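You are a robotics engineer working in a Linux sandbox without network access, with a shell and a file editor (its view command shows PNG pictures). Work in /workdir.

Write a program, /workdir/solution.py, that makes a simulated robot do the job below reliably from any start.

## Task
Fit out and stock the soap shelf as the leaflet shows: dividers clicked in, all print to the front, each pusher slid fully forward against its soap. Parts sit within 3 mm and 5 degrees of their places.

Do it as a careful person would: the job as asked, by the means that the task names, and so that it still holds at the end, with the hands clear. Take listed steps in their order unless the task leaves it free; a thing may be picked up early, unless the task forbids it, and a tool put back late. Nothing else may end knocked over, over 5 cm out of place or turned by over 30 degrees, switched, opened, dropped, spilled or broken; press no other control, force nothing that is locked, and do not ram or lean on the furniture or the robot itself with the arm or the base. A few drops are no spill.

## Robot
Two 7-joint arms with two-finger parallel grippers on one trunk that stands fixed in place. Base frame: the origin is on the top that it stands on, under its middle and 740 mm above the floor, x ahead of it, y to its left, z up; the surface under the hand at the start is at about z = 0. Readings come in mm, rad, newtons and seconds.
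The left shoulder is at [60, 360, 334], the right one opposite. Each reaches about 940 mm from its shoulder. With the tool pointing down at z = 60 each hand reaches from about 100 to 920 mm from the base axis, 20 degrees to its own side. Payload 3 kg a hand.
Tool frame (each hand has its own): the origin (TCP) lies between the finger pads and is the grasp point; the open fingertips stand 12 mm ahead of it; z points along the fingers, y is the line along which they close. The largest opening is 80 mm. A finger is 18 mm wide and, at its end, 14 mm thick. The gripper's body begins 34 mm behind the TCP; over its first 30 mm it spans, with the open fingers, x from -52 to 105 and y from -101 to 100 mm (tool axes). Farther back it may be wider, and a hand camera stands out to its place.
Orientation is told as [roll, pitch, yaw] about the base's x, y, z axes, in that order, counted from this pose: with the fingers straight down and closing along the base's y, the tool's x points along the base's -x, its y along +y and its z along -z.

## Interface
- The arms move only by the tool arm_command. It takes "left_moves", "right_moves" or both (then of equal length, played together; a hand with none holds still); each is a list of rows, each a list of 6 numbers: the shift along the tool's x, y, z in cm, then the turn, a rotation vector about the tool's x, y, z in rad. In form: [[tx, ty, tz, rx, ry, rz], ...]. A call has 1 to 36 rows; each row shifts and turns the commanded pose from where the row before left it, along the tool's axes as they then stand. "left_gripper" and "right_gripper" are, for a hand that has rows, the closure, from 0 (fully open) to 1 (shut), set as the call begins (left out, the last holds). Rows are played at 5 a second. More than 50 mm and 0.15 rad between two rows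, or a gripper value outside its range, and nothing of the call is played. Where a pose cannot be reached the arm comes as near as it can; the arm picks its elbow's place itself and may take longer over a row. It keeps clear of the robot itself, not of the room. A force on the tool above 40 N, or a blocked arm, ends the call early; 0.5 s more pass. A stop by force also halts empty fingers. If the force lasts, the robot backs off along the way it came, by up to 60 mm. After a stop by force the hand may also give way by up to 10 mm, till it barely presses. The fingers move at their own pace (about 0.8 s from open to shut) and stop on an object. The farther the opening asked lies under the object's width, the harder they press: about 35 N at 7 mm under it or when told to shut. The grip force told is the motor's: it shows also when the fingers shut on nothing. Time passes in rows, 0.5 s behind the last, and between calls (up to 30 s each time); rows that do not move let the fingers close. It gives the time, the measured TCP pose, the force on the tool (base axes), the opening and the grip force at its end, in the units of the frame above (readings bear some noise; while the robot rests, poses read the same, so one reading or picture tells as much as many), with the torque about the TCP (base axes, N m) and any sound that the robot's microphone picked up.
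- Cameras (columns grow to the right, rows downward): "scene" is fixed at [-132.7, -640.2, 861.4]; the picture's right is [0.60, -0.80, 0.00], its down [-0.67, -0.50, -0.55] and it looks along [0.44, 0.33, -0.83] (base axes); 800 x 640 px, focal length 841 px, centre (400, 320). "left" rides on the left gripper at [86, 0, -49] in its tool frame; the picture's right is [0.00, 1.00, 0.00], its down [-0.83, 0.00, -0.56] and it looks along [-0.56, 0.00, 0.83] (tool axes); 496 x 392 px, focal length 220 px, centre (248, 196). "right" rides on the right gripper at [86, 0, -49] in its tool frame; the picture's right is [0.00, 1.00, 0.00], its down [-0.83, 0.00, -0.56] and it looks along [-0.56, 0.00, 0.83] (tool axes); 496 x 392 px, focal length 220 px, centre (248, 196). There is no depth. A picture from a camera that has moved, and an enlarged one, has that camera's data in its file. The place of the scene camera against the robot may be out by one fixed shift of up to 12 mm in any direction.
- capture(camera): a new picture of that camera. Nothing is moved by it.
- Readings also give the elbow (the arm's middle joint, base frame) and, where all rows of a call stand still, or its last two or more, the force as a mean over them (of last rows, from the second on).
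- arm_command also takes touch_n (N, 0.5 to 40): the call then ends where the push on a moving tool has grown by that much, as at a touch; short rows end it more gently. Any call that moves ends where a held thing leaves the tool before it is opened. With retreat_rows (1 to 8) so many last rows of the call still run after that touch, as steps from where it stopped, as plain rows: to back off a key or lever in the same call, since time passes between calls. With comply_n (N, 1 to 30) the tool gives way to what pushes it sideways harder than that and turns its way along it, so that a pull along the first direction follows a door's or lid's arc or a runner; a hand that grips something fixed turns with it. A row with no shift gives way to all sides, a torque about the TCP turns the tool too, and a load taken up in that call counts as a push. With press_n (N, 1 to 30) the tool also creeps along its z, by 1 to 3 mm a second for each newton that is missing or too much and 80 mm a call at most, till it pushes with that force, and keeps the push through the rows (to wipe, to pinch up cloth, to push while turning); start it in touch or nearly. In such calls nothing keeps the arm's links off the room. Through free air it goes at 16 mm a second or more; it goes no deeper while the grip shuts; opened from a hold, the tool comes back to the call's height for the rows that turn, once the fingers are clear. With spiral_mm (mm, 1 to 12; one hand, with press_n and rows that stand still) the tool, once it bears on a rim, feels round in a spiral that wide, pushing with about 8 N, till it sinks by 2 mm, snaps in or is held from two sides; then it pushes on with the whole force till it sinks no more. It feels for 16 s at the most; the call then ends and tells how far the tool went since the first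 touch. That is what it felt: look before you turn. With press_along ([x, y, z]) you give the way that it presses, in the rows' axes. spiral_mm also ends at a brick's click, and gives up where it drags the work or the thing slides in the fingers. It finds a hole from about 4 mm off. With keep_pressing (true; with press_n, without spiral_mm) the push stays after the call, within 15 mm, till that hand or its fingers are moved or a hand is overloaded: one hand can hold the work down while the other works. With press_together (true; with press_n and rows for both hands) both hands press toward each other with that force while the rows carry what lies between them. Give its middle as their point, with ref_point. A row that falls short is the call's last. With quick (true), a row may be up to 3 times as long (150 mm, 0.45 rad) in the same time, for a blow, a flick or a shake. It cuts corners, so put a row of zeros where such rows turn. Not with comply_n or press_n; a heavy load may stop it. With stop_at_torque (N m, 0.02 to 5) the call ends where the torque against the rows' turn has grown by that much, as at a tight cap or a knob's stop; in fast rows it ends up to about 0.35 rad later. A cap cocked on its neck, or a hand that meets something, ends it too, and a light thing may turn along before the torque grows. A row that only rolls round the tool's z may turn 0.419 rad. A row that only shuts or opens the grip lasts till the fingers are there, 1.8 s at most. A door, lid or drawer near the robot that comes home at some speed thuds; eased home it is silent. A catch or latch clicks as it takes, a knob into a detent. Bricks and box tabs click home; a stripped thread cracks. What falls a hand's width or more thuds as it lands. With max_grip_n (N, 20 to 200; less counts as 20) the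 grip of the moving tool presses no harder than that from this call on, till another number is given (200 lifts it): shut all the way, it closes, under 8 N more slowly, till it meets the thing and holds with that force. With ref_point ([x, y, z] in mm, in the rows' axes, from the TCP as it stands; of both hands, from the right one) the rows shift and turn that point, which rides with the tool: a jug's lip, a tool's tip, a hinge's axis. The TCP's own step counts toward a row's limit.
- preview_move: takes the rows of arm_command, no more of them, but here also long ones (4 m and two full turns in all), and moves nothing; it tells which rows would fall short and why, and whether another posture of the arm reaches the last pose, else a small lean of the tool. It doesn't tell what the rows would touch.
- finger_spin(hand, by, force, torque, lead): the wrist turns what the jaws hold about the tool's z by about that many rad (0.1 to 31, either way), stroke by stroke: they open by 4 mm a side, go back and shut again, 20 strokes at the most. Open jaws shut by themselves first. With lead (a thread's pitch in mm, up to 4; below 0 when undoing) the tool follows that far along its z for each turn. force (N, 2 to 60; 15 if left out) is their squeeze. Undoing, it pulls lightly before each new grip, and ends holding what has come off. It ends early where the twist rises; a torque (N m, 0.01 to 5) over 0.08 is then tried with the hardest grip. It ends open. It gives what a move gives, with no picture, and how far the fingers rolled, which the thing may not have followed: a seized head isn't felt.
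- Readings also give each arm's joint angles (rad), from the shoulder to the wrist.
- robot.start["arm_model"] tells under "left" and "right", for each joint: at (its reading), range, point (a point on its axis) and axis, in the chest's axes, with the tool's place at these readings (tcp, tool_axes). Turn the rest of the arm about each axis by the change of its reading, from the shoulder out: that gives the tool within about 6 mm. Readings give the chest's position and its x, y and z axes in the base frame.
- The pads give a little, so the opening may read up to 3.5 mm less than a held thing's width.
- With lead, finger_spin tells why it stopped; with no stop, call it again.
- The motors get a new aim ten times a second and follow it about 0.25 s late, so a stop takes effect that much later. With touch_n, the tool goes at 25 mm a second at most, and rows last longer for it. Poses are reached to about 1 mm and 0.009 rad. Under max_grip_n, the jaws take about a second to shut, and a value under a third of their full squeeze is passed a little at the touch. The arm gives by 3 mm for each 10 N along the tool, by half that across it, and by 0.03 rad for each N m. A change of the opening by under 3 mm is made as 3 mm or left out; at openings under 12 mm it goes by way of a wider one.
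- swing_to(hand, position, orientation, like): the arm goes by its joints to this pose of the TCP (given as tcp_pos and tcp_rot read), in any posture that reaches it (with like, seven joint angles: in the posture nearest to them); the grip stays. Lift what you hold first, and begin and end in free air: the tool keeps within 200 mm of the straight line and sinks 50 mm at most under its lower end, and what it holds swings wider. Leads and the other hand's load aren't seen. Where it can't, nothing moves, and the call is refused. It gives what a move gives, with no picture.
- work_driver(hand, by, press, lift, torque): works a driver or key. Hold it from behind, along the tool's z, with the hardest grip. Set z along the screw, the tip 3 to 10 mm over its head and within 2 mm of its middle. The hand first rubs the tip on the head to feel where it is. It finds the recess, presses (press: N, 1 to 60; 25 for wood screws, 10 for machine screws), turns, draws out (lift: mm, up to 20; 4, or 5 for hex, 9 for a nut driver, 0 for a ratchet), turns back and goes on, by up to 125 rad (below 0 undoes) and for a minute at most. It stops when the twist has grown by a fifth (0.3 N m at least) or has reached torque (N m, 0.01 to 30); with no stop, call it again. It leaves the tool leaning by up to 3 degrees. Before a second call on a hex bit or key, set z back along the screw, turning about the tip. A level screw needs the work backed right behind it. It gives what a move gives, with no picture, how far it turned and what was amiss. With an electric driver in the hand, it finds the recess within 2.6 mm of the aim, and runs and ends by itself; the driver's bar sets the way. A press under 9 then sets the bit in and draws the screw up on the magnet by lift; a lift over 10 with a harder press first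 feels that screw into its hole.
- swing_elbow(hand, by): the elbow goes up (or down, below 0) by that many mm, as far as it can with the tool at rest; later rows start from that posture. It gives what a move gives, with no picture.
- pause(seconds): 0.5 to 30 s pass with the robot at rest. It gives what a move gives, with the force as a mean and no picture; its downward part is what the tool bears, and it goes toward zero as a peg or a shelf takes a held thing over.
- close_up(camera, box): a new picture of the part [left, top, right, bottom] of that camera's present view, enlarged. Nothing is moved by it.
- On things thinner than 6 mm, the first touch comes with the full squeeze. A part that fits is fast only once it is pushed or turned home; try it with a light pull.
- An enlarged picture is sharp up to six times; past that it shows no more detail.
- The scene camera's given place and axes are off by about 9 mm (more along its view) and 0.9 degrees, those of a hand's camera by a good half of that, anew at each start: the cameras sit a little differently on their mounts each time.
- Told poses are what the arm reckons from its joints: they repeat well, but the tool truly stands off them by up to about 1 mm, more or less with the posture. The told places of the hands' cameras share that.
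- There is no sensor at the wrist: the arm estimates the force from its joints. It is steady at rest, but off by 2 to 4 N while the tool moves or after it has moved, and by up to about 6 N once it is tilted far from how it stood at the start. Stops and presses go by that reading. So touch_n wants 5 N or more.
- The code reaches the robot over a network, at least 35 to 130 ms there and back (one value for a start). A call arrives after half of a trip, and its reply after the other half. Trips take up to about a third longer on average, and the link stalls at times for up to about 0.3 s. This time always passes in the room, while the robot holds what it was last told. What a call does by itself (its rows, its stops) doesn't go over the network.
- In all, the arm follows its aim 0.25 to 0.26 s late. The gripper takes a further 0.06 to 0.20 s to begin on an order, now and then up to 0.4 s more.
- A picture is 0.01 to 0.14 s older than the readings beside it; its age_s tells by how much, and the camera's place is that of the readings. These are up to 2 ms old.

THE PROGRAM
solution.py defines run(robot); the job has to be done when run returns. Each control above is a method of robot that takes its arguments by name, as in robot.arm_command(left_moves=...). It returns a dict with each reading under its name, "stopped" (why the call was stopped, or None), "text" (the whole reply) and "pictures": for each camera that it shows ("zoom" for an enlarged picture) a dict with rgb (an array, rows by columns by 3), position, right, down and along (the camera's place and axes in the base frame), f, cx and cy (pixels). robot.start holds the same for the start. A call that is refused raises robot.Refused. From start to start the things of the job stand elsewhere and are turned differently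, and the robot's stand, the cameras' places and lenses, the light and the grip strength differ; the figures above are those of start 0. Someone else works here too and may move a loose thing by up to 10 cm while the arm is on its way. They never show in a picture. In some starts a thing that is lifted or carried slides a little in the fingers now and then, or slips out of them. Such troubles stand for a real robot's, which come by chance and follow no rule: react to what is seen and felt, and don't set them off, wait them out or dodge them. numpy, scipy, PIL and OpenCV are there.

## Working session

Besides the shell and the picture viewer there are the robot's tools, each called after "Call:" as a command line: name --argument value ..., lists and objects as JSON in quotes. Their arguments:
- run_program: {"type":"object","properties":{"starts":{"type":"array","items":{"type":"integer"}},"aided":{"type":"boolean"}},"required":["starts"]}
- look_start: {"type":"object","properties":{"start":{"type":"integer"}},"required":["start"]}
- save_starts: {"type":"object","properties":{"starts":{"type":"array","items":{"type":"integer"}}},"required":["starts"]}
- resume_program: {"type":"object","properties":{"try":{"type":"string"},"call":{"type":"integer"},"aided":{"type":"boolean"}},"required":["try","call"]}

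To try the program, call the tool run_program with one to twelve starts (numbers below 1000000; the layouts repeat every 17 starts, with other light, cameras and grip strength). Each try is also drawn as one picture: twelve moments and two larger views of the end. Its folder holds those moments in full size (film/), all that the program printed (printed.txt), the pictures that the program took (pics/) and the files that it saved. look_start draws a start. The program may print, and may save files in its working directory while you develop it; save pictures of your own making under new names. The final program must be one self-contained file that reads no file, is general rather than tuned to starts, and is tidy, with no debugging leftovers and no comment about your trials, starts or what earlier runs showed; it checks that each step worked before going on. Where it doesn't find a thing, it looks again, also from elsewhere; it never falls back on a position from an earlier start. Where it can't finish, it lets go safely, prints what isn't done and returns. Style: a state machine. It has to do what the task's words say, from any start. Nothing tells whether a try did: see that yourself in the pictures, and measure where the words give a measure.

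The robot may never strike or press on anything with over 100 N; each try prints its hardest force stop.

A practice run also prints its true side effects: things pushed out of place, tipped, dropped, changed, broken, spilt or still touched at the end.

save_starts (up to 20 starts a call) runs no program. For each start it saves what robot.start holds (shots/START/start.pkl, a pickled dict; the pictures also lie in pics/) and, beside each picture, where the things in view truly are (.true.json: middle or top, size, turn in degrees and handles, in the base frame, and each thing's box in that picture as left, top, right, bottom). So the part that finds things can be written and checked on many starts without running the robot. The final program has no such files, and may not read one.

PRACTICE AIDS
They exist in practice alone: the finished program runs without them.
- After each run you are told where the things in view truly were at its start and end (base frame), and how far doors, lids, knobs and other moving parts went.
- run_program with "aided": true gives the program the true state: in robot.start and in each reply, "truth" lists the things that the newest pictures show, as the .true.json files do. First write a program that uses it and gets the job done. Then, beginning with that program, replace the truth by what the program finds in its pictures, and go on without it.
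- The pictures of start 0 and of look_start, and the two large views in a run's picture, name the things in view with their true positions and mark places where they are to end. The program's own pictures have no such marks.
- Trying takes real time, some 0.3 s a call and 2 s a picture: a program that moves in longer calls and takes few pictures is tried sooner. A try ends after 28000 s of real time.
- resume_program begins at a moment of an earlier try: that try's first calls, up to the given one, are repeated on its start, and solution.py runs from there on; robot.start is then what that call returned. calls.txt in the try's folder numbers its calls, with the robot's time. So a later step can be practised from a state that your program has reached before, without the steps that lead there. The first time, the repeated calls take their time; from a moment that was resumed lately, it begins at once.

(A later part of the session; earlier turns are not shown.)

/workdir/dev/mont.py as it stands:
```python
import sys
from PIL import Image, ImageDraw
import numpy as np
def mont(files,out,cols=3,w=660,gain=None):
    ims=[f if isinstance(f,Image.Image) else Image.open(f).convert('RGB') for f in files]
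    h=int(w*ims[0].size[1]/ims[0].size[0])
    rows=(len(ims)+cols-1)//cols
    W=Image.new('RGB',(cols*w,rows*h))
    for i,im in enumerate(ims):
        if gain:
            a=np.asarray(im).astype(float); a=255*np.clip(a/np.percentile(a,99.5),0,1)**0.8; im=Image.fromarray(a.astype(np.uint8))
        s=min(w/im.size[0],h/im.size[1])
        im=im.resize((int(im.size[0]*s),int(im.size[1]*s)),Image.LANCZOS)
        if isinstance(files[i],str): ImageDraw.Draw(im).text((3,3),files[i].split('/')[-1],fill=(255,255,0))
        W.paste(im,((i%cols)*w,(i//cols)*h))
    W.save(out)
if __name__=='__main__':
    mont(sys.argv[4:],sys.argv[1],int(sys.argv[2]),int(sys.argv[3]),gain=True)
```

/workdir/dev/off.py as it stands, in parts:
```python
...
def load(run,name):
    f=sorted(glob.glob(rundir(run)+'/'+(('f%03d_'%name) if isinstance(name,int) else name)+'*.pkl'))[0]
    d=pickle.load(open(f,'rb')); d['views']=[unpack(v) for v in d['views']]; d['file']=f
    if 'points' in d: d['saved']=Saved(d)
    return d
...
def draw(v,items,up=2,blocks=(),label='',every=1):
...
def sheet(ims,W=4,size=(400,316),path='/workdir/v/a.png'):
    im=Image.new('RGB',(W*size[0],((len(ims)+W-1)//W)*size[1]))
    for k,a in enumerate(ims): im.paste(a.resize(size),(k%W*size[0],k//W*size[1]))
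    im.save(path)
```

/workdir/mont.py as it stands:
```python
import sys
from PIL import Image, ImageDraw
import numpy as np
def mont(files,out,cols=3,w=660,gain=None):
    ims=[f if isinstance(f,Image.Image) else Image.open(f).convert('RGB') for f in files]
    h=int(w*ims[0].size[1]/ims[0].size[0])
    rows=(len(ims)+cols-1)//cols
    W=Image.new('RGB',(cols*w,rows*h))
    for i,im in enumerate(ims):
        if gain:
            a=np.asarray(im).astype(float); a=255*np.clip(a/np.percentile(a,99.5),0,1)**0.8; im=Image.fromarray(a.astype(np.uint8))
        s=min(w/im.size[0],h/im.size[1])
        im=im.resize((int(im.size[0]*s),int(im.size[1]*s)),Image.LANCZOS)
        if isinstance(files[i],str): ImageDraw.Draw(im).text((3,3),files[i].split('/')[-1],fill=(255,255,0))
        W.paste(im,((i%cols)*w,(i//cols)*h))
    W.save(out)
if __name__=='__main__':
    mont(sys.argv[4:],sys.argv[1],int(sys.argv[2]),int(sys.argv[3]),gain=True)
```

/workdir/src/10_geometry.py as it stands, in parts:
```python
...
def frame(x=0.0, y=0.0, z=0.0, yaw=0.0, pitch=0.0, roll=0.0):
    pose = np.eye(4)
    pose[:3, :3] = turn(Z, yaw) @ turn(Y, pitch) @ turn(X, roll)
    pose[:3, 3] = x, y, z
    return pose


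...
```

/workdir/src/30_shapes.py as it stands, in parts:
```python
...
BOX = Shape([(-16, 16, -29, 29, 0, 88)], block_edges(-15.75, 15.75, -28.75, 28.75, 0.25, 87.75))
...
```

```bash
cd /workdir; awk '/plan ocean soap.*first ocean/{f=1} f' runs/054_start325/log.txt | awk '/== insert/{exit} 1' | grep -a "plan\|fit\|TRUE\|closed" | cut -c1-170; grep -a "^calibrated" runs/054_start325/log.txt; grep -a "review rose soap\|^== push\|pushed\|plan.*soap" runs/054_start315/log.txt | cut -c1-170 | tail -22
cd dev;  export OMP_NUM_THREADS=1 OPENBLAS_NUM_THREADS=1
cat > t105.py <<'E'
from off import *
ims=[]
r='054_start325'
for n in (124,125,130):
    f=load(r,n)
    for v in f['views'][:2]: ims.append(draw(v,[(f['saved'],f['pose'])]+([(BOX,f['guess']@frame(-.4,4.1,-1.2))] if n==130 else []),blocks=f['blocks'],label=r+' %d'%n))
sheet(ims,3,(600,474))
E
python3 t105.py
```

```text
  plan ocean soap [405. 345.] first ocean soap cost 1.0 [('left', 'Z/X o24 l0 a0', 0, 125), ('left', 'Z/X o24 l0 a0', 0, 109)]
   fit 123 resting ocean soap sup 1.00 n 187 d [ 0.97  1.54 -0.24] [ 24.    0.1 -12.5]
   fit 124 resting ocean soap sup 1.00 n 187 d [-0.46 -2.89  0.28] [21.3  0.1 -2.8]
   closed 31.9 [1.6 0.6 0.6] [-0.08  0.26  0.9   0.01  0.   -0.01]
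   TRUE ocean soap d [-0.9  0.6 -0. ] tilt 1 believed 0.2 
   fit 125 held ocean soap sup 0.96 n 187 d [ 0.7  -1.48  0.72] [16.   4.1 -9.7]
calibrated [ 0.34  9.84 -6.5  17.24 -7.15 20.18] [ 351.79 -151.05   -0.5     0.      0.     -0.02]
calibrated [ 1.57  1.5  -0.58  9.1   6.88 -2.24] [ 351.55 -150.89   -0.28    0.      0.      0.  ]
  plan ocean soap [306. 419.] first ocean soap cost 2.3 [('right', 'Z/X o24 l12 a0', 0, 125), ('right', 'Z/X o24 l12 a0', 0, 109)]
  plan lemon soap [353. 316.] first lemon soap cost 1.5 [('right', 'Z/x o24 l12 a0', 0, 125), ('right', 'Z/x o24 l12 a0', 0, 109)]
   fit 063 review rose soap sup 0.99 n 811 d [ 0.82 -0.7   0.42] [-2.2  0.1 13.1]
  plan lemon soap [332. 327.] first lemon soap cost 1.3 [('right', 'Z/x o24 l0 a0', 0, 125), ('right', 'Z/x o24 l0 a0', 0, 109)]
  plan rose soap [422. 637.] first rose soap cost 3.7 [('left', 'Z/X o24 l24 a0', 0, 125), ('left', 'Z/X o24 l24 a0', 0, 109)]
   fit 083 review rose soap sup 0.85 n 166 d [-0.48 -0.25  0.85] [ 0.1 -3.   1.2]
  plan rose soap [309. 506.] second rose soap cost 3.6 [('left', 'Z/X o17 l12 a0', 0, 125), ('left', 'Z/X o17 l12 a0', 0, 109)]
   fit 091 review rose soap sup 0.80 n 144 d [0.24 0.4  1.71] [ 4.9 -1.1 -7.7]
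  plan ocean soap [601. 336.] second ocean soap cost 4.3 [('left', 'Z/Y o24 l-12 a8', 0, 125), ('left', 'Z/Y o24 l-12 a8', 0, 109)]
  plan ocean soap [633. 399.] second ocean soap cost 14.9 [('left', 'X/Y o17 l24 a-22', 0, 125), ('right', 'Z/x o17 l0 a0', 0, 109)]
  plan ocean soap [627. 394.] second ocean soap cost 14.0 [('left', 'X/y o17 l-24 a0', 0, 125), ('right', 'Z/x o17 l0 a0', 0, 109)]
  plan lemon soap [235. 353.] second lemon soap cost 17.2 [('right', 'Z/x o17 l12 a0', 0, 50), ('right', 'Z/x o17 l12 a0', 0, 109)]
  plan lemon soap [235. 353.] second lemon soap cost 17.3 [('right', 'Z/Y o24 l-24 a0', 0, 125), ('left', 'z/X o24 l0 a0', 0, 0), ('right', 'Z/x o17 l0 a0', 0, 109)]
== push  call 750 t=1174 real=907
   pushed [ 0.19 -0.15  0.12] [ 3.3 -0.8 -1.1]
== push  call 761 t=1191 real=915
   pushed [0.32 0.03 0.5 ] [ 3.5  0.6 -0.8]
== push  call 771 t=1205 real=922
   pushed [-0.11  0.25 -0.29] [ 2.6  0.9 -1.6]
   fit 179 review rose soap sup 0.96 n 554 d [-0.3  -2.62  0.48] [ 0.6 -4.2  6.3]
   fit 182 review rose soap sup 0.96 n 559 d [-0.05 -0.13  0.55] [ 1.1  4.5 -2. ]
```

View /workdir/v/a.png

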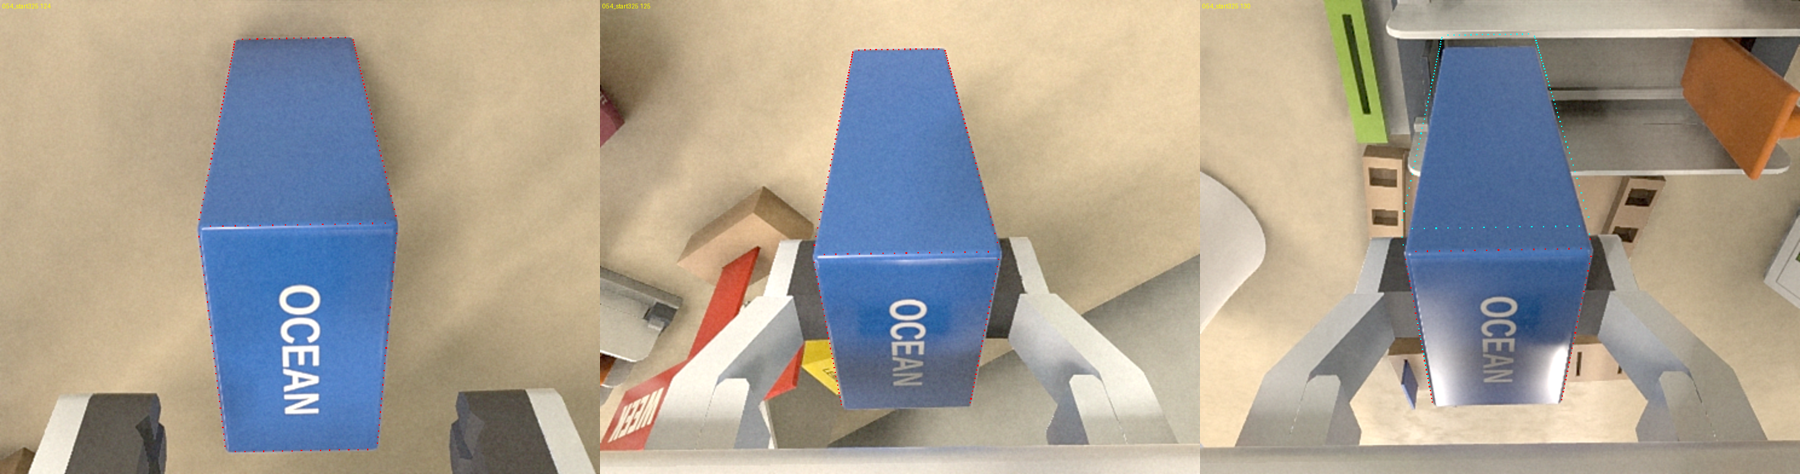

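```bash
cd /workdir; wc -l src/*.py; cat src/70_job.py
```

```text
    18 src/00_head.py
   127 src/10_geometry.py
   118 src/20_chain.py
   241 src/30_shapes.py
   421 src/40_vision.py
   145 src/45_fallen.py
   311 src/50_arms.py
   320 src/60_scene.py
   324 src/65_plans.py
   111 src/68_crew.py
   590 src/70_job.py
     5 src/90_run.py
  2731 total


# ----------------------------------------------------------------------------------- the job

WHOLE_TABLE = (0, 720, -720, 720, 3.0)
SEARCH = ((0, 0), (0, 1.6), (0, -1.6), (1.1, 0), (-1.1, 0), (2.2, 0), (-2.2, 0),
          (0, 3.4), (0, -3.4), (3.4, 0), (-3.4, 0))
MOST_TROUBLES = 30
UPRIGHT = {SIGN: 3.4, TICKET: 2.1}     # how far a top may stand from the middle of its slot


class Stuck(Exception):
    """The job cannot be finished."""


class Job(Crew):
    """The state machine. Each state is a method that returns the next state."""

    def __init__(self, robot):
        super().__init__(robot)
        self.refused, self.steps = robot.Refused, leaflet_steps()
        self.outlooks, self.views, self.calibrated = list(OUTLOOKS), [], []
        self.wanted, self.dislodged, self.barred = [], [], collections.defaultdict(set)
        self.part = self.place = self.leg = self.busy = None
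        self.leaning, self.leans = {}, collections.defaultdict(list)
        self.troubles = self.setbacks = self.inspections = 0

    def run(self, state):
        while state:
            DEV.state(self, state)  # dev
            try:
                state = state()
            except (Trouble, self.refused) as why:
                DEV.log('TROUBLE', why)  # dev
                print(f'{why}; trying again')
                self.troubles, self.setbacks = self.troubles + 1, self.setbacks + 1
                state = (self.recover if self.troubles < MOST_TROUBLES else
                         self.give_up if self.troubles < MOST_TROUBLES + 3 else self.report)
            except Stuck as why:
                DEV.log('STUCK', why)  # dev
                print(why)
                self.troubles, state = MOST_TROUBLES, self.give_up

    # ---- finding the things

    def survey(self):
        """Look over the table, each time from new points."""
        if not self.outlooks:
            raise Stuck('not all the things of the job are to be seen')
        if not self.views:
            for arm in self.arms:
                arm.glide(raised(arm.pose, 400 - arm.pose[2, 3]))
        self.views += self.look_over(self.outlooks.pop(0))
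        if not (self.locate(self.scene.shelf) and self.locate(self.scene.leaflet)):
            return self.survey
        self.unseen = [unseen(0, 740, -700, 700, 165)]
        return self.calibrate

    def locate(self, thing):
        """Find a thing in the views of the table, or else from close by where it seems likeliest."""
        scene = self.scene
        if thing.stands() or scene.find(thing, self.views, Ground(*WHOLE_TABLE)):
            return True
        views = self.look_round(scene.likeliest, 330)
        return bool(views) and scene.find(thing, views, ground_round(scene.likeliest))

    def calibrate(self):
        """Learn how each camera sits on its hand, from views of the shelf all round."""
        shelf = self.scene.shelf
        middle = apply(shelf.pose, (-15, 0, RAIL_Z))
        for arm in (arm for arm in self.arms if arm not in self.calibrated):
            views = []
            self.park(arm.other)
            for yaw, lean, distance in ((0, 0, 250), (1.5, 0, 250), (2.8, 0, 250), (0, 25, 380),
                                        (-1.5, 0, 250), (-2.8, 0, 250)):
                if self.visit(arm, [viewpoint(middle, distance + more, yaw * less, lean)
                                    for less in (1, 0.85) for more in (0, 50)]):
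                    views.append(arm.look(shelf.corners(18)))
            self.park(arm)
            if not self.scene.calibrate(arm.camera, views):
                shelf.seat, self.views = None, []
                return self.survey
            self.calibrated.append(arm)
        return self.take_stock

    def take_stock(self):
        """Find the holders, and with them the parts in them, and the soap."""
        scene = self.scene
        scene.find(scene.leaflet, self.views, Ground(*WHOLE_TABLE))
        if not all([self.locate(thing) for thing in (scene.stand, scene.rack, scene.holder, *scene.boxes)]):
            return self.survey
        scene.name_tickets(self.views)
        DEV.scene(self)  # dev
        self.unseen, self.outlooks, self.views = [], None, []
        return self.next_step

    def search(self):
        """Find a part that has fallen or been moved, and see what else has changed there."""
        scene, part = self.scene, self.scene.lost()[0]
        was_at = apply(part.last_seen[0], part.shape.middle)
        for point, reach in self.likely_spots(part):
            x, y = point[:2]
            self.unseen = [unseen(x - 150, x + 150, y - 150, y + 150, 150)]
            views = self.look_round(point * (1, 1, 0), 330)
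            if scene.hunt(part, views, point, reach):
                middle, corners = part.middle(), part.corners(25)
                scene.review(views, point, reach, part)
                scene.lose(part, part.last_seen[-1])
                if scene.hunt(part, self.look_round(middle, 270, corners), middle, 40):
                    self.unseen = []
                    if np.linalg.norm(part.middle() - was_at) > 8:
                        self.barred[part].clear()
                    self.note_if_placed(part)
                    return self.next_step
        raise Stuck(f'the {part.name} is not to be found')

    def likely_spots(self, part):
        yield apply(part.last_seen[0], part.shape.middle), 230
        for outlooks in OUTLOOKS[:2]:
            hunt = Hunt(self.look_over(outlooks), part, self.scene.things())
            for seed in hunt.seeds(np.array([200.0, 0, 0]), 700, 3):
                yield seed, 120

    def note_if_placed(self, part):
        """A part that has come to stand in an empty place of its own may stay there."""
        for place in itertools.chain(*self.steps):
            distance, angle = apart(self.scene.shelf.pose @ place.seat, part.pose)
            if (place.takes(part) and not place.filled() and part.shape is not DIVIDER
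                    and len(part.flips) == 1 and distance < 4 and angle < 0.07 + MOST_LEAN.get(part.shape, 0)):
                place.fill(part, self.scene.shelf)

    # ---- choosing what to do

    def next_step(self):
        if self.scene.lost():
            return self.search
        for step in self.steps:
            self.wanted = [place for place in step if not place.filled()]
            if self.wanted:
                return self.push if self.wanted[0].shape is PUSHER else self.choose
        return self.inspect

    def planner(self, part, place):
        return Planner(self.arms, self.busy, self.obstacles(part), part,
                       self.scene.shelf.pose @ place.seat, place.rim, self.barred[part])

    def choose(self):
        """Settle on a part, its place, the arm and the grip. What has fallen comes first."""
        free = [part for part in self.scene.parts if part.host is not self.scene.shelf]
        firsts = {place.flavour: place for place in reversed(self.wanted)}.values()
        fallen = [part for part in free if part.last_seen]
        for parts, places in ((fallen, self.wanted), (free, firsts), (free, self.wanted)):
            planners = [(self.planner(part, place), place)
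                        for place, part in itertools.product(places, parts) if place.takes(part)]
            best = np.inf, None, None, None
            for way, good_enough in ((Planner.direct, 0), (Planner.relayed, HAND_OVER_COST + 5)):
                for planner, place in planners:
                    if best[0] > good_enough + 3.5:
                        best = min(best, (*way(planner), planner.part, place), key=lambda plan: plan[0])
            if best[1]:
                _, (self.leg, *_), self.part, self.place = best
                DEV.log('  plan', self.part.name, self.part.pose[:2, 3].round(), self.place.name, 'cost %.1f' % best[0], [(l.arm.side, l.grip.label, l.short, round(l.lift)) for l in best[1]])  # dev
                return self.approach
        fallen = [part for part in fallen if any(place.takes(part) for place in self.wanted)] or fallen
        self.part = min(fallen, key=self.dislodged.count, default=None)
        if self.part and self.dislodged.count(self.part) < 5:
            return self.dislodge
        if any(self.barred.values()):
            self.barred.clear()
            raise Trouble(f'no grip has served for the {self.wanted[0].name}')
        raise Stuck(f'no grip serves for the {self.wanted[0].name}')

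    def dislodge(self):
        """Draw a fallen part that cannot be gripped into the open, with a fingertip on top of it."""
        part = self.part
        self.dislodged.append(part)
        arm, ends = self.reach_in(drags(part, self.obstacles(part), np.random.default_rng(len(self.dislodged))))
        if arm:
            start, shift = ends
            DEV.log('   drag', part.name, part.middle(), shift[:3, 3], angles_of(start @ FINGERS_DOWN))  # dev
            arm.move(raised(start, 8), 15)
            self.scene.lose(part, shift @ part.pose)
            arm.glide(raised(start, -6), 2, touch_n=7)
            DEV.log('   touched', arm.pose[:3, 3] - start[:3, 3], arm.force)  # dev
            arm.glide(raised(arm.pose, -3))
            arm.glide(shift @ arm.pose, 5, touch_n=15)
            DEV.log('   dragged', arm.pose[:3, 3] - start[:3, 3], arm.force)  # dev
            arm.move(above(arm.pose, 75), 10)
            self.back_off()
        return self.next_step

    # ---- taking a part

    def approach(self):
        """Go above the part and see whether it is still where it was."""
        scene, part, (_, arm, grip, opening, _, lift) = self.scene, self.part, self.leg
        self.busy, planned = arm, part.pose
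        self.park(arm.other, planned)
        arm.jaws(opening)
        if not self.go(arm, path_from(planned @ grip.tool, lift)):
            self.barred[part].add(('take', arm, grip.kind))
            return self.choose
        if part.host:
            views = [arm.look(part.host.corners(10))]
            seen = scene.sight(part.host, views, (10, 10, 1, 0, 0, 0.06)) is not None
        else:
            seen = scene.sight_part(part, [arm.look(part.corners(16))], 10, 0.2)
        if not seen:
            raise Trouble(f'the {part.name} is not where it was')
        distance, angle = apart(planned, part.pose)
        return self.choose if distance > 12 or angle > 0.2 else self.grasp

    def grasp(self):
        scene, part, (_, arm, grip, opening, _, lift) = self.scene, self.part, self.leg
        self.barred[part].add(('take', arm, grip.kind))
        arm.move(above(part.pose @ grip.tool, grip.overlap + 14))
        pose = scene.pose_of(part, [arm.look(part.corners(1))], 3, 0.04)
        if pose is None:
            raise Trouble(f'the {part.name} is not where it was')
        take = pose @ grip.tool
        arm.move(above(take, grip.overlap + 5))
        stopped = arm.glide(above(take, -3 * grip.pinch), 2 if grip.pinch else 5, touch_n=7)
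        if stopped and (not grip.pinch or arm.pose[2, 3] > take[2, 3] + 3):
            raise Trouble(f'the fingers met something beside the {part.name}')
        if not self.close_on(arm, grip, pose):
            arm.jaws(opening)
            scene.lose(part)
            raise Trouble(f'the fingers did not close on the {part.name}')
        self.barred[part].clear()
        part.last_seen, start = [pose], arm.pose
        arm.move(above(start, 30), 8)
        arm.move(above(start, lift), 20)
        return self.hold

    def close_on(self, arm, grip, pose):
        """Shut the fingers on the part, and tell whether they have it."""
        arm.jaws(0, 20 if grip.edgewise else 200)
        DEV.log('   closed', arm.width, arm.force, step_of(inverse(grip.tool) @ inverse(pose) @ arm.pose))  # dev
        if abs(arm.width - grip.width) > 2.5:
            return False
        self.part.seat, self.part.host = grip.squared(inverse(arm.pose) @ pose), arm
        arm.load, arm.grip, self.busy = self.part, grip, arm
        return True

    # ---- with the part in a hand

    def hold(self):
        """See how the part sits in the hand, and find the way on from there."""
        arm, part = self.busy, self.part
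        if not self.scene.sight_load(part, [arm.look(part.corners(8))], first=True) and self.setbacks > 1:
            self.set_down(arm)
            raise Trouble(f'the {part.name} is not to be made out in the hand')
        if len(part.flips) > 1:
            return self.show
        distance, angle = apart(arm.grip.tool, inverse(part.seat))
        grip = arm.grip if distance < 3 and angle < 0.06 else arm.grip.at(part.seat)
        planner = self.planner(part, self.place)
        self.leg = planner.leg('give', arm, grip)
        if self.leg:
            return self.carry
        for passes in PASSES:
            legs = planner.onward(arm, grip, passes)[1]
            if legs:
                self.leg = legs[0]
                self.barred[part].add(('pass', grip.kind, self.leg.grip.kind))
                DEV.log('  onward', [(l.arm.side, l.grip.label, l.short, round(l.lift)) for l in legs])  # dev
                return self.hand_over
        self.set_down(arm)
        raise Trouble(f'the {part.name} cannot be put in as it is held')

    def show(self):
        """Let the other camera see on which side the print is."""
        arm, part = self.busy, self.part
        doubts = len(part.flips)
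        face = PRINTS[part.shape][0]
        if self.meet(arm, [face @ viewpoint(np.zeros(3), 170, yaw, 0) for yaw in np.arange(8) * np.pi / 4]):
            views = [arm.other.look(part.corners(10))]
            self.scene.sight_load(part, views, first=True)
            self.park(arm.other, arm.pose)
        if len(part.flips) == doubts:
            part.flips = part.flips[:1]
        return self.hold

    def hand_over(self):
        """Pass the part to the other hand, which takes it as it has to be put in."""
        giver, part, (_, taker, grip, *_) = self.busy, self.part, self.leg
        taker.jaws(grip.wide)
        if not self.meet(giver, [grip.tool]):
            return self.hold
        pose = part.pose
        for back, shift in ((60, 8), (grip.overlap + 8, 3)):
            pose = self.scene.pose_in_air(part, pose, [taker.look(part.corners(8))], shift)
            taker.move(behind(pose @ grip.tool, back), 15)
        if taker.glide(pose @ grip.tool, 5, touch_n=7):
            raise Trouble(f'the {taker.side} hand met something beside the {part.name}')
        giver.load = None
        if not self.close_on(taker, grip, pose):
            giver.load = part
            taker.jaws(grip.wide)
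            raise Trouble(f'the {taker.side} hand did not close on the {part.name}')
        giver.jaws(giver.grip.loose)
        giver.glide(behind(giver.pose, 90), 15)
        self.park(giver, taker.pose)
        return self.hold

    def set_down(self, arm):
        """Lower the load onto a free spot of the table, and let go of it."""
        part, ground, things = arm.load, Ground(180, 560, -480, 481, 40.0), self.obstacles()
        spots = ground.xy[ground.clear_of(blocks_of(things), part.shape.high.max() / 2 + 70, 5)
                          & ~ground.clear_of([table_under(things, 150)], 0, -1)]
        for x, y in sorted(spots, key=lambda spot: np.linalg.norm(spot - arm.pose[:2, 3]))[:12]:
            tool = frame(x, y, 0, yaw_of(arm.pose @ FINGERS_DOWN)) @ FINGERS_DOWN
            tool = raised(tool, -min(part.shape.foot(tool @ part.seat), -12))
            self.park(arm.other, tool)
            if self.go(arm, path_from(tool, SAFE_Z)):
                arm.move(raised(tool, 15))
                break
        arm.glide(raised(arm.pose, -5 - part.shape.foot(part.pose)), 5, touch_n=7)
        self.scene.lose(part)
        arm.load = None
        arm.jaws(arm.grip.wide)

    # ---- putting it into the shelf

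    def carry(self):
        arm, part = self.busy, self.part
        goal = self.scene.shelf.pose @ self.place.seat
        self.park(arm.other, goal)
        if self.go(arm, path_from(goal @ inverse(part.seat), self.leg.lift)):
            return self.insert
        self.barred[part].add(('give', arm, self.leg.grip.kind))
        return self.hold

    def shelf_seen(self, views, spread):
        """The shelf's pose as these pictures have it; after a setback, else as the look round had it."""
        pose = self.scene.sight(self.scene.shelf, views, spread)
        if pose is None and not self.setbacks:
            raise Trouble('the shelf is not where it was')
        return self.scene.shelf.pose if pose is None else pose

    def insert(self):
        """Line the part up over its place and feel it in, trying a little to each side if need be."""
        arm, part, place, short = self.busy, self.part, self.place, self.leg.short
        depth = place.rim - place.seat[2, 3]
        goal = self.shelf_seen([arm.look(self.scene.shelf.corners(0))],
                               (8, 8, 2, 0.005, 0.005, 0.03)) @ place.seat
        views = [arm.look(part.corners(8))]
        if arm.grip.width < 10 and (self.setbacks or part.shape is not DIVIDER):
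            views += self.look_across(arm)
        planned = part.pose
        if not self.scene.sight_load(part, views, first=len(views) > 1) and self.setbacks < 3:
            raise Trouble(f'the {part.name} does not sit in the hand as it did')
        if apart(planned, part.pose)[1] > 0.2:
            return self.hold
        if arm.glide(goal @ frame(z=depth + 10) @ inverse(part.seat), 5, touch_n=9):
            raise Trouble(f'the {part.name} met something over its place')
        views = [arm.look(), arm.look(part.corners(8))]
        goal = self.shelf_seen(views, (2, 2, 2, 0.005, 0.005, 0.01)) @ place.seat
        self.scene.sight_load(part, views[1:])

        def height():
            return (inverse(goal) @ part.pose)[2, 3]

        def sink(by, pace, **options):
            return arm.glide(raised(arm.pose, -by), pace, **options)

        enough, arm.snapped = max(short + 1, depth - 5), False
        for dx, dy in SEARCH:
            for over in (5, 3, 1.5):
                arm.glide(goal @ frame(dx, dy, depth + over) @ inverse(part.seat), 3, touch_n=10)
            sink(height() - (short or -6), 4 if part.shape is BOX else 2, touch_n=7)
            DEV.log('   touched', part.name, (dx, dy), (inverse(goal) @ part.pose)[:3, 3], depth)  # dev
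            if height() > enough and part.shape is not BOX:
                sink(7, 1, touch_n=20 if part.shape is DIVIDER else 13, comply_n=1)
                DEV.log('   complied', (inverse(goal) @ part.pose)[:3, 3])  # dev
            if -4 < height() < enough:
                break
            arm.glide(raised(arm.pose, max(8, depth + 5 - height())), 4)
            self.scene.sight_load(part, [arm.look(part.corners(8))])
        else:
            if self.setbacks:
                self.barred[part].add(('give', arm, self.leg.grip.kind))
            raise Trouble(f'the {part.name} did not go in')
        if part.shape is DIVIDER:
            for force in (27, 36):
                if not arm.snapped:
                    sink(height() + force / 2, 1.5, touch_n=force)
            if not arm.snapped and height() > 1.5:
                raise Trouble('the divider did not click in')
        elif height() > short + 1:
            sink(height() - (short or -3), 2, touch_n=10)
            if height() > short + 3.5:
                raise Trouble(f'the {part.name} did not go all the way in')
        DEV.log('   seated', (inverse(goal) @ part.pose)[:3, 3], DEV.text[:40])  # dev
        if part.shape is STOP:     # with its foot at the rear of the slot it cannot fall against the soap
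            arm.glide(goal @ frame(1.2) @ inverse(goal) @ arm.pose)
        return self.release

    def release(self):
        arm, part, scene = self.busy, self.part, self.scene
        arm.load, part.last_seen = None, []
        self.place.fill(part, scene.shelf)
        arm.jaws(self.leg.opening)
        start = arm.pose
        arm.move(above(start, 30), 10)
        arm.glide(above(start, self.leg.lift - 10))
        if part.shape is not DIVIDER and scene.gone(part, [arm.look(part.corners(5))]):
            scene.lose(part)
            raise Trouble(f'the {part.name} does not stand in its place')
        self.setbacks = 0
        return self.next_step

    # ---- with the shut fingers

    def reach_in(self, ways, opening=0):
        """Bring a hand to the top of the easiest of the first ways: each is a cost, a path out and an aim.

        Gives the arm and that aim, or nothing twice.
        """
        things, options = self.obstacles(), []
        for (cost, path, aim), arm in itertools.product(itertools.islice(ways, 40), self.arms):
            space = Space(arm, things, arm.balls(opening), arm.other.rest_for(path[0]))
            cost += space.postures(path)[1].min(initial=np.inf) + crowding(path[0])
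            if np.isfinite(cost):
                options.append((cost + 0.4 * (arm is not self.busy), arm, path, aim))
        for _, arm, path, aim in by_cost(options)[:6]:
            self.busy = arm
            self.park(arm.other, path[0])
            arm.jaws(opening)
            if self.go(arm, path):
                return arm, aim
        return None, None

    def push(self):
        """Slide a pusher forward with the shut fingers until its soap stands at the front."""
        scene, place = self.scene, self.wanted[0]
        pusher = next(pusher for pusher in scene.pushers if place.takes(pusher))
        ways = []
        for yaw in (0, np.pi):
            behind_it = frame(PUSHER.high[0] + 9, 0, 77 - RUNNER_Z, yaw) @ FINGERS_DOWN
            start, end = pusher.pose @ frame(5) @ behind_it, scene.shelf.pose @ place.seat @ behind_it
            path = [between(end, start, share) for share in (0, 0.33, 0.66)] + path_from(start, 65)
            ways.append((0, path, behind_it))
        arm, behind_it = self.reach_in(ways)
        if not arm:
            raise Trouble(f'there is no way to the {pusher.name}')
        shelf = self.shelf_seen([arm.look()], (8, 8, 2, 0.005, 0.005, 0.03))
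        start = shelf @ pusher.seat @ frame(5) @ behind_it
        arm.move(raised(start, 20))
        if arm.glide(start, 5, touch_n=7):
            raise Trouble(f'the fingers met something behind the {pusher.name}')
        end = shelf @ place.seat @ frame(-3) @ behind_it
        for _ in range(6):
            stopped = arm.glide(end, 4, touch_n=6)
            DEV.log('   pushed', (inverse(shelf @ place.seat @ behind_it) @ arm.pose)[:3, 3], arm.force)  # dev
            if not stopped or apart(arm.pose, end)[0] < 6:
                break
        reached = arm.pose
        arm.glide(shelf @ frame(4) @ inverse(shelf) @ arm.pose)
        arm.glide(raised(arm.pose, 70))
        for box in scene.contents(scene.shelf):
            if box.shape is BOX and box.flavour == place.flavour:
                box.seat[0, 3] = LANE_FRONT + (16 if box.seat[0, 3] < -30 else 48)
        place.fill(pusher, scene.shelf)
        shelf = self.shelf_seen([arm.look()], (8, 8, 2, 0.005, 0.005, 0.03))
        left = (inverse(shelf @ place.seat) @ reached @ inverse(behind_it))[0, 3]
        DEV.log('   pusher left', left)  # dev
        if left > 2:
            pusher.seat = frame(left) @ place.seat
            raise Trouble(f'the {pusher.name} is not fully forward')
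        return self.next_step

    # ---- the end, and troubles

    def inspect(self):
        """Look at the finished shelf from all sides."""
        self.inspections += 1
        if self.inspections > 6:
            raise Stuck('the shelf does not pass the last look')
        middle, self.leaning = self.scene.shelf.middle(), {}
        self.scene.review(self.look_round(middle, 380, self.scene.shelf.corners(50)), middle, 150)
        return self.next_step if self.scene.lost() else self.gauge

    def gauge(self):
        """See from straight above how the sign and the tickets stand in their loose slots."""
        scene, shelf = self.scene, self.scene.shelf
        self.leaning = {}
        for shape, x, z in ((SIGN, SIGN_X, 130), (TICKET, TICKET_X, STRIP_Z)):
            plates = [part for part in scene.contents(shelf) if part.shape is shape]
            arm = self.hover(apply(shelf.pose, (x, 0, z)), yaw_of(shelf.pose))
            view = arm.look(np.concatenate([part.corners(15) for part in plates]))
            seen = scene.sight(shelf, [view], (4, 4, 2, 0.005, 0.005, 0.02))
            for part in plates:
                lean = scene.lean_of(part, shelf.pose if seen is None else seen, arm.look(part.corners(10)))
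                if lean is None:
                    scene.lose(part)
                elif abs(lean) > UPRIGHT[shape]:
                    self.leaning[part] = lean
        return self.next_step if scene.lost() else self.straighten

    def hover(self, point, yaw):
        """Bring a camera straight over a point, and give its arm."""
        poses = [viewpoint(point, distance, yaw + quarter * np.pi / 2, 20 * (1 - quarter % 2))
                 for distance in (200, 260) for quarter in (1, -1, 0, 2)]
        for arm in sorted(self.arms, key=lambda arm: arm is not self.busy):
            self.park(arm.other, frame(*point))
            if self.visit(arm, poses):
                self.busy = arm
                return arm
        raise Trouble('there is no way to look down on the shelf')

    def straighten(self):
        """Set the plates that lean upright, the sign last. Each try learns from those before it."""
        parts = [part for part in self.leaning if len(self.leans[part]) < 8]
        for part in [part for part in parts if part.shape is not SIGN] or parts:
            sides, side = self.leans[part], np.sign(self.leaning[part])
            sides.append(side)
            if part.shape is SIGN:
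                self.rock(part, 1.2 - 0.7 * sum(sides[1:]))
            else:
                outcomes = [after for before, after in zip(sides, sides[1:]) if before == side]
                self.tip_back(part, side, 0.6 * side * sum(outcomes))
        return self.gauge if parts else self.finish

    def rock(self, sign, rest):
        """Tip the sign forward between open fingers, which sets its foot against the slot's rear wall,
        and then back until its top is so far behind the slot's middle."""
        tools = [frame(0, 0, SIGN.height, yaw) @ FINGERS_DOWN for yaw in (np.pi / 2, -np.pi / 2)]
        arm, tool = self.reach_in([(0, path_from(sign.pose @ tool, 75), tool) for tool in tools], 34)
        if arm:
            arm.move(raised(sign.pose @ tool, 20))
            if not arm.glide(sign.pose @ tool, 4, touch_n=7):
                slack = (arm.width - 3) / 2
                for top in (-9 - slack, slack - 3):
                    arm.glide(sign.pose @ frame(top) @ tool, 2, touch_n=7)
                arm.ease(sign.pose @ frame(slack + rest) @ tool)
                arm.glide(sign.pose @ tool, 3)
            arm.move(raised(arm.pose, 70), 10)

    def tip_back(self, ticket, side, past):
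        """Push the top of a ticket with the side of the shut fingers, to so far past its slot's middle."""
        shelf, things, aside = self.scene.shelf.pose, self.obstacles(ticket), frame(8 * side)
        ways = by_cost((cost + crowding(shelf @ end), [shelf @ end, *path_from(shelf @ aside @ end, 75)], end)
                       for cost, end in nudges(ticket.seat @ frame(-side * past), side))
        ways = (way for way in ways if min(hand_room(things, pose, 0, (0, 20, 45)) for pose in way[1][:2]) > 2)
        arm, end = self.reach_in(ways)
        if arm:
            start, end = shelf @ aside @ end, shelf @ end
            arm.move(raised(start, 12))
            if not arm.glide(start, 4, touch_n=7):
                arm.ease(end)
                DEV.log('   nudged', ticket.name, side, arm.pose[:3, 3], step_of(end)[3:])  # dev
                arm.glide(between(start, end, 0.3), 1)
            arm.move(raised(arm.pose, 70), 10)

    def get_clear(self):
        """Open the fingers from which a part has slipped, and back off."""
        for arm in (arm for arm in self.arms if arm.has_lost_load()):
            self.scene.lose(arm.load, *arm.load.last_seen)
            arm.load = None
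            arm.jaws(arm.grip.loose)
        self.back_off()

    def recover(self):
        """Get clear, see how things stand where the trouble was, and go on from there."""
        self.get_clear()
        if self.outlooks is not None:
            return self.survey
        if not self.scene.lost():
            point = self.busy.pose[:3, 3] * (1, 1, 0)
            self.scene.review(self.look_round(point, 330), point, 230)
        return self.hold if self.busy.load else self.next_step

    def give_up(self):
        """Let go safely of what is held."""
        self.get_clear()
        for arm in (arm for arm in self.arms if arm.load):
            self.set_down(arm)
            self.back_off()
        return self.finish

    def finish(self):
        for arm in self.arms:
            self.park(arm)
        return self.report

    def report(self):
        missing = [place.name for place in itertools.chain(*self.steps) if not place.filled()]
        missing += [f'{part.name} (it leans)' for part in self.leaning]
        print('Not done: ' + ', '.join(missing) if missing else 'The shelf is fitted out and stocked.')
```

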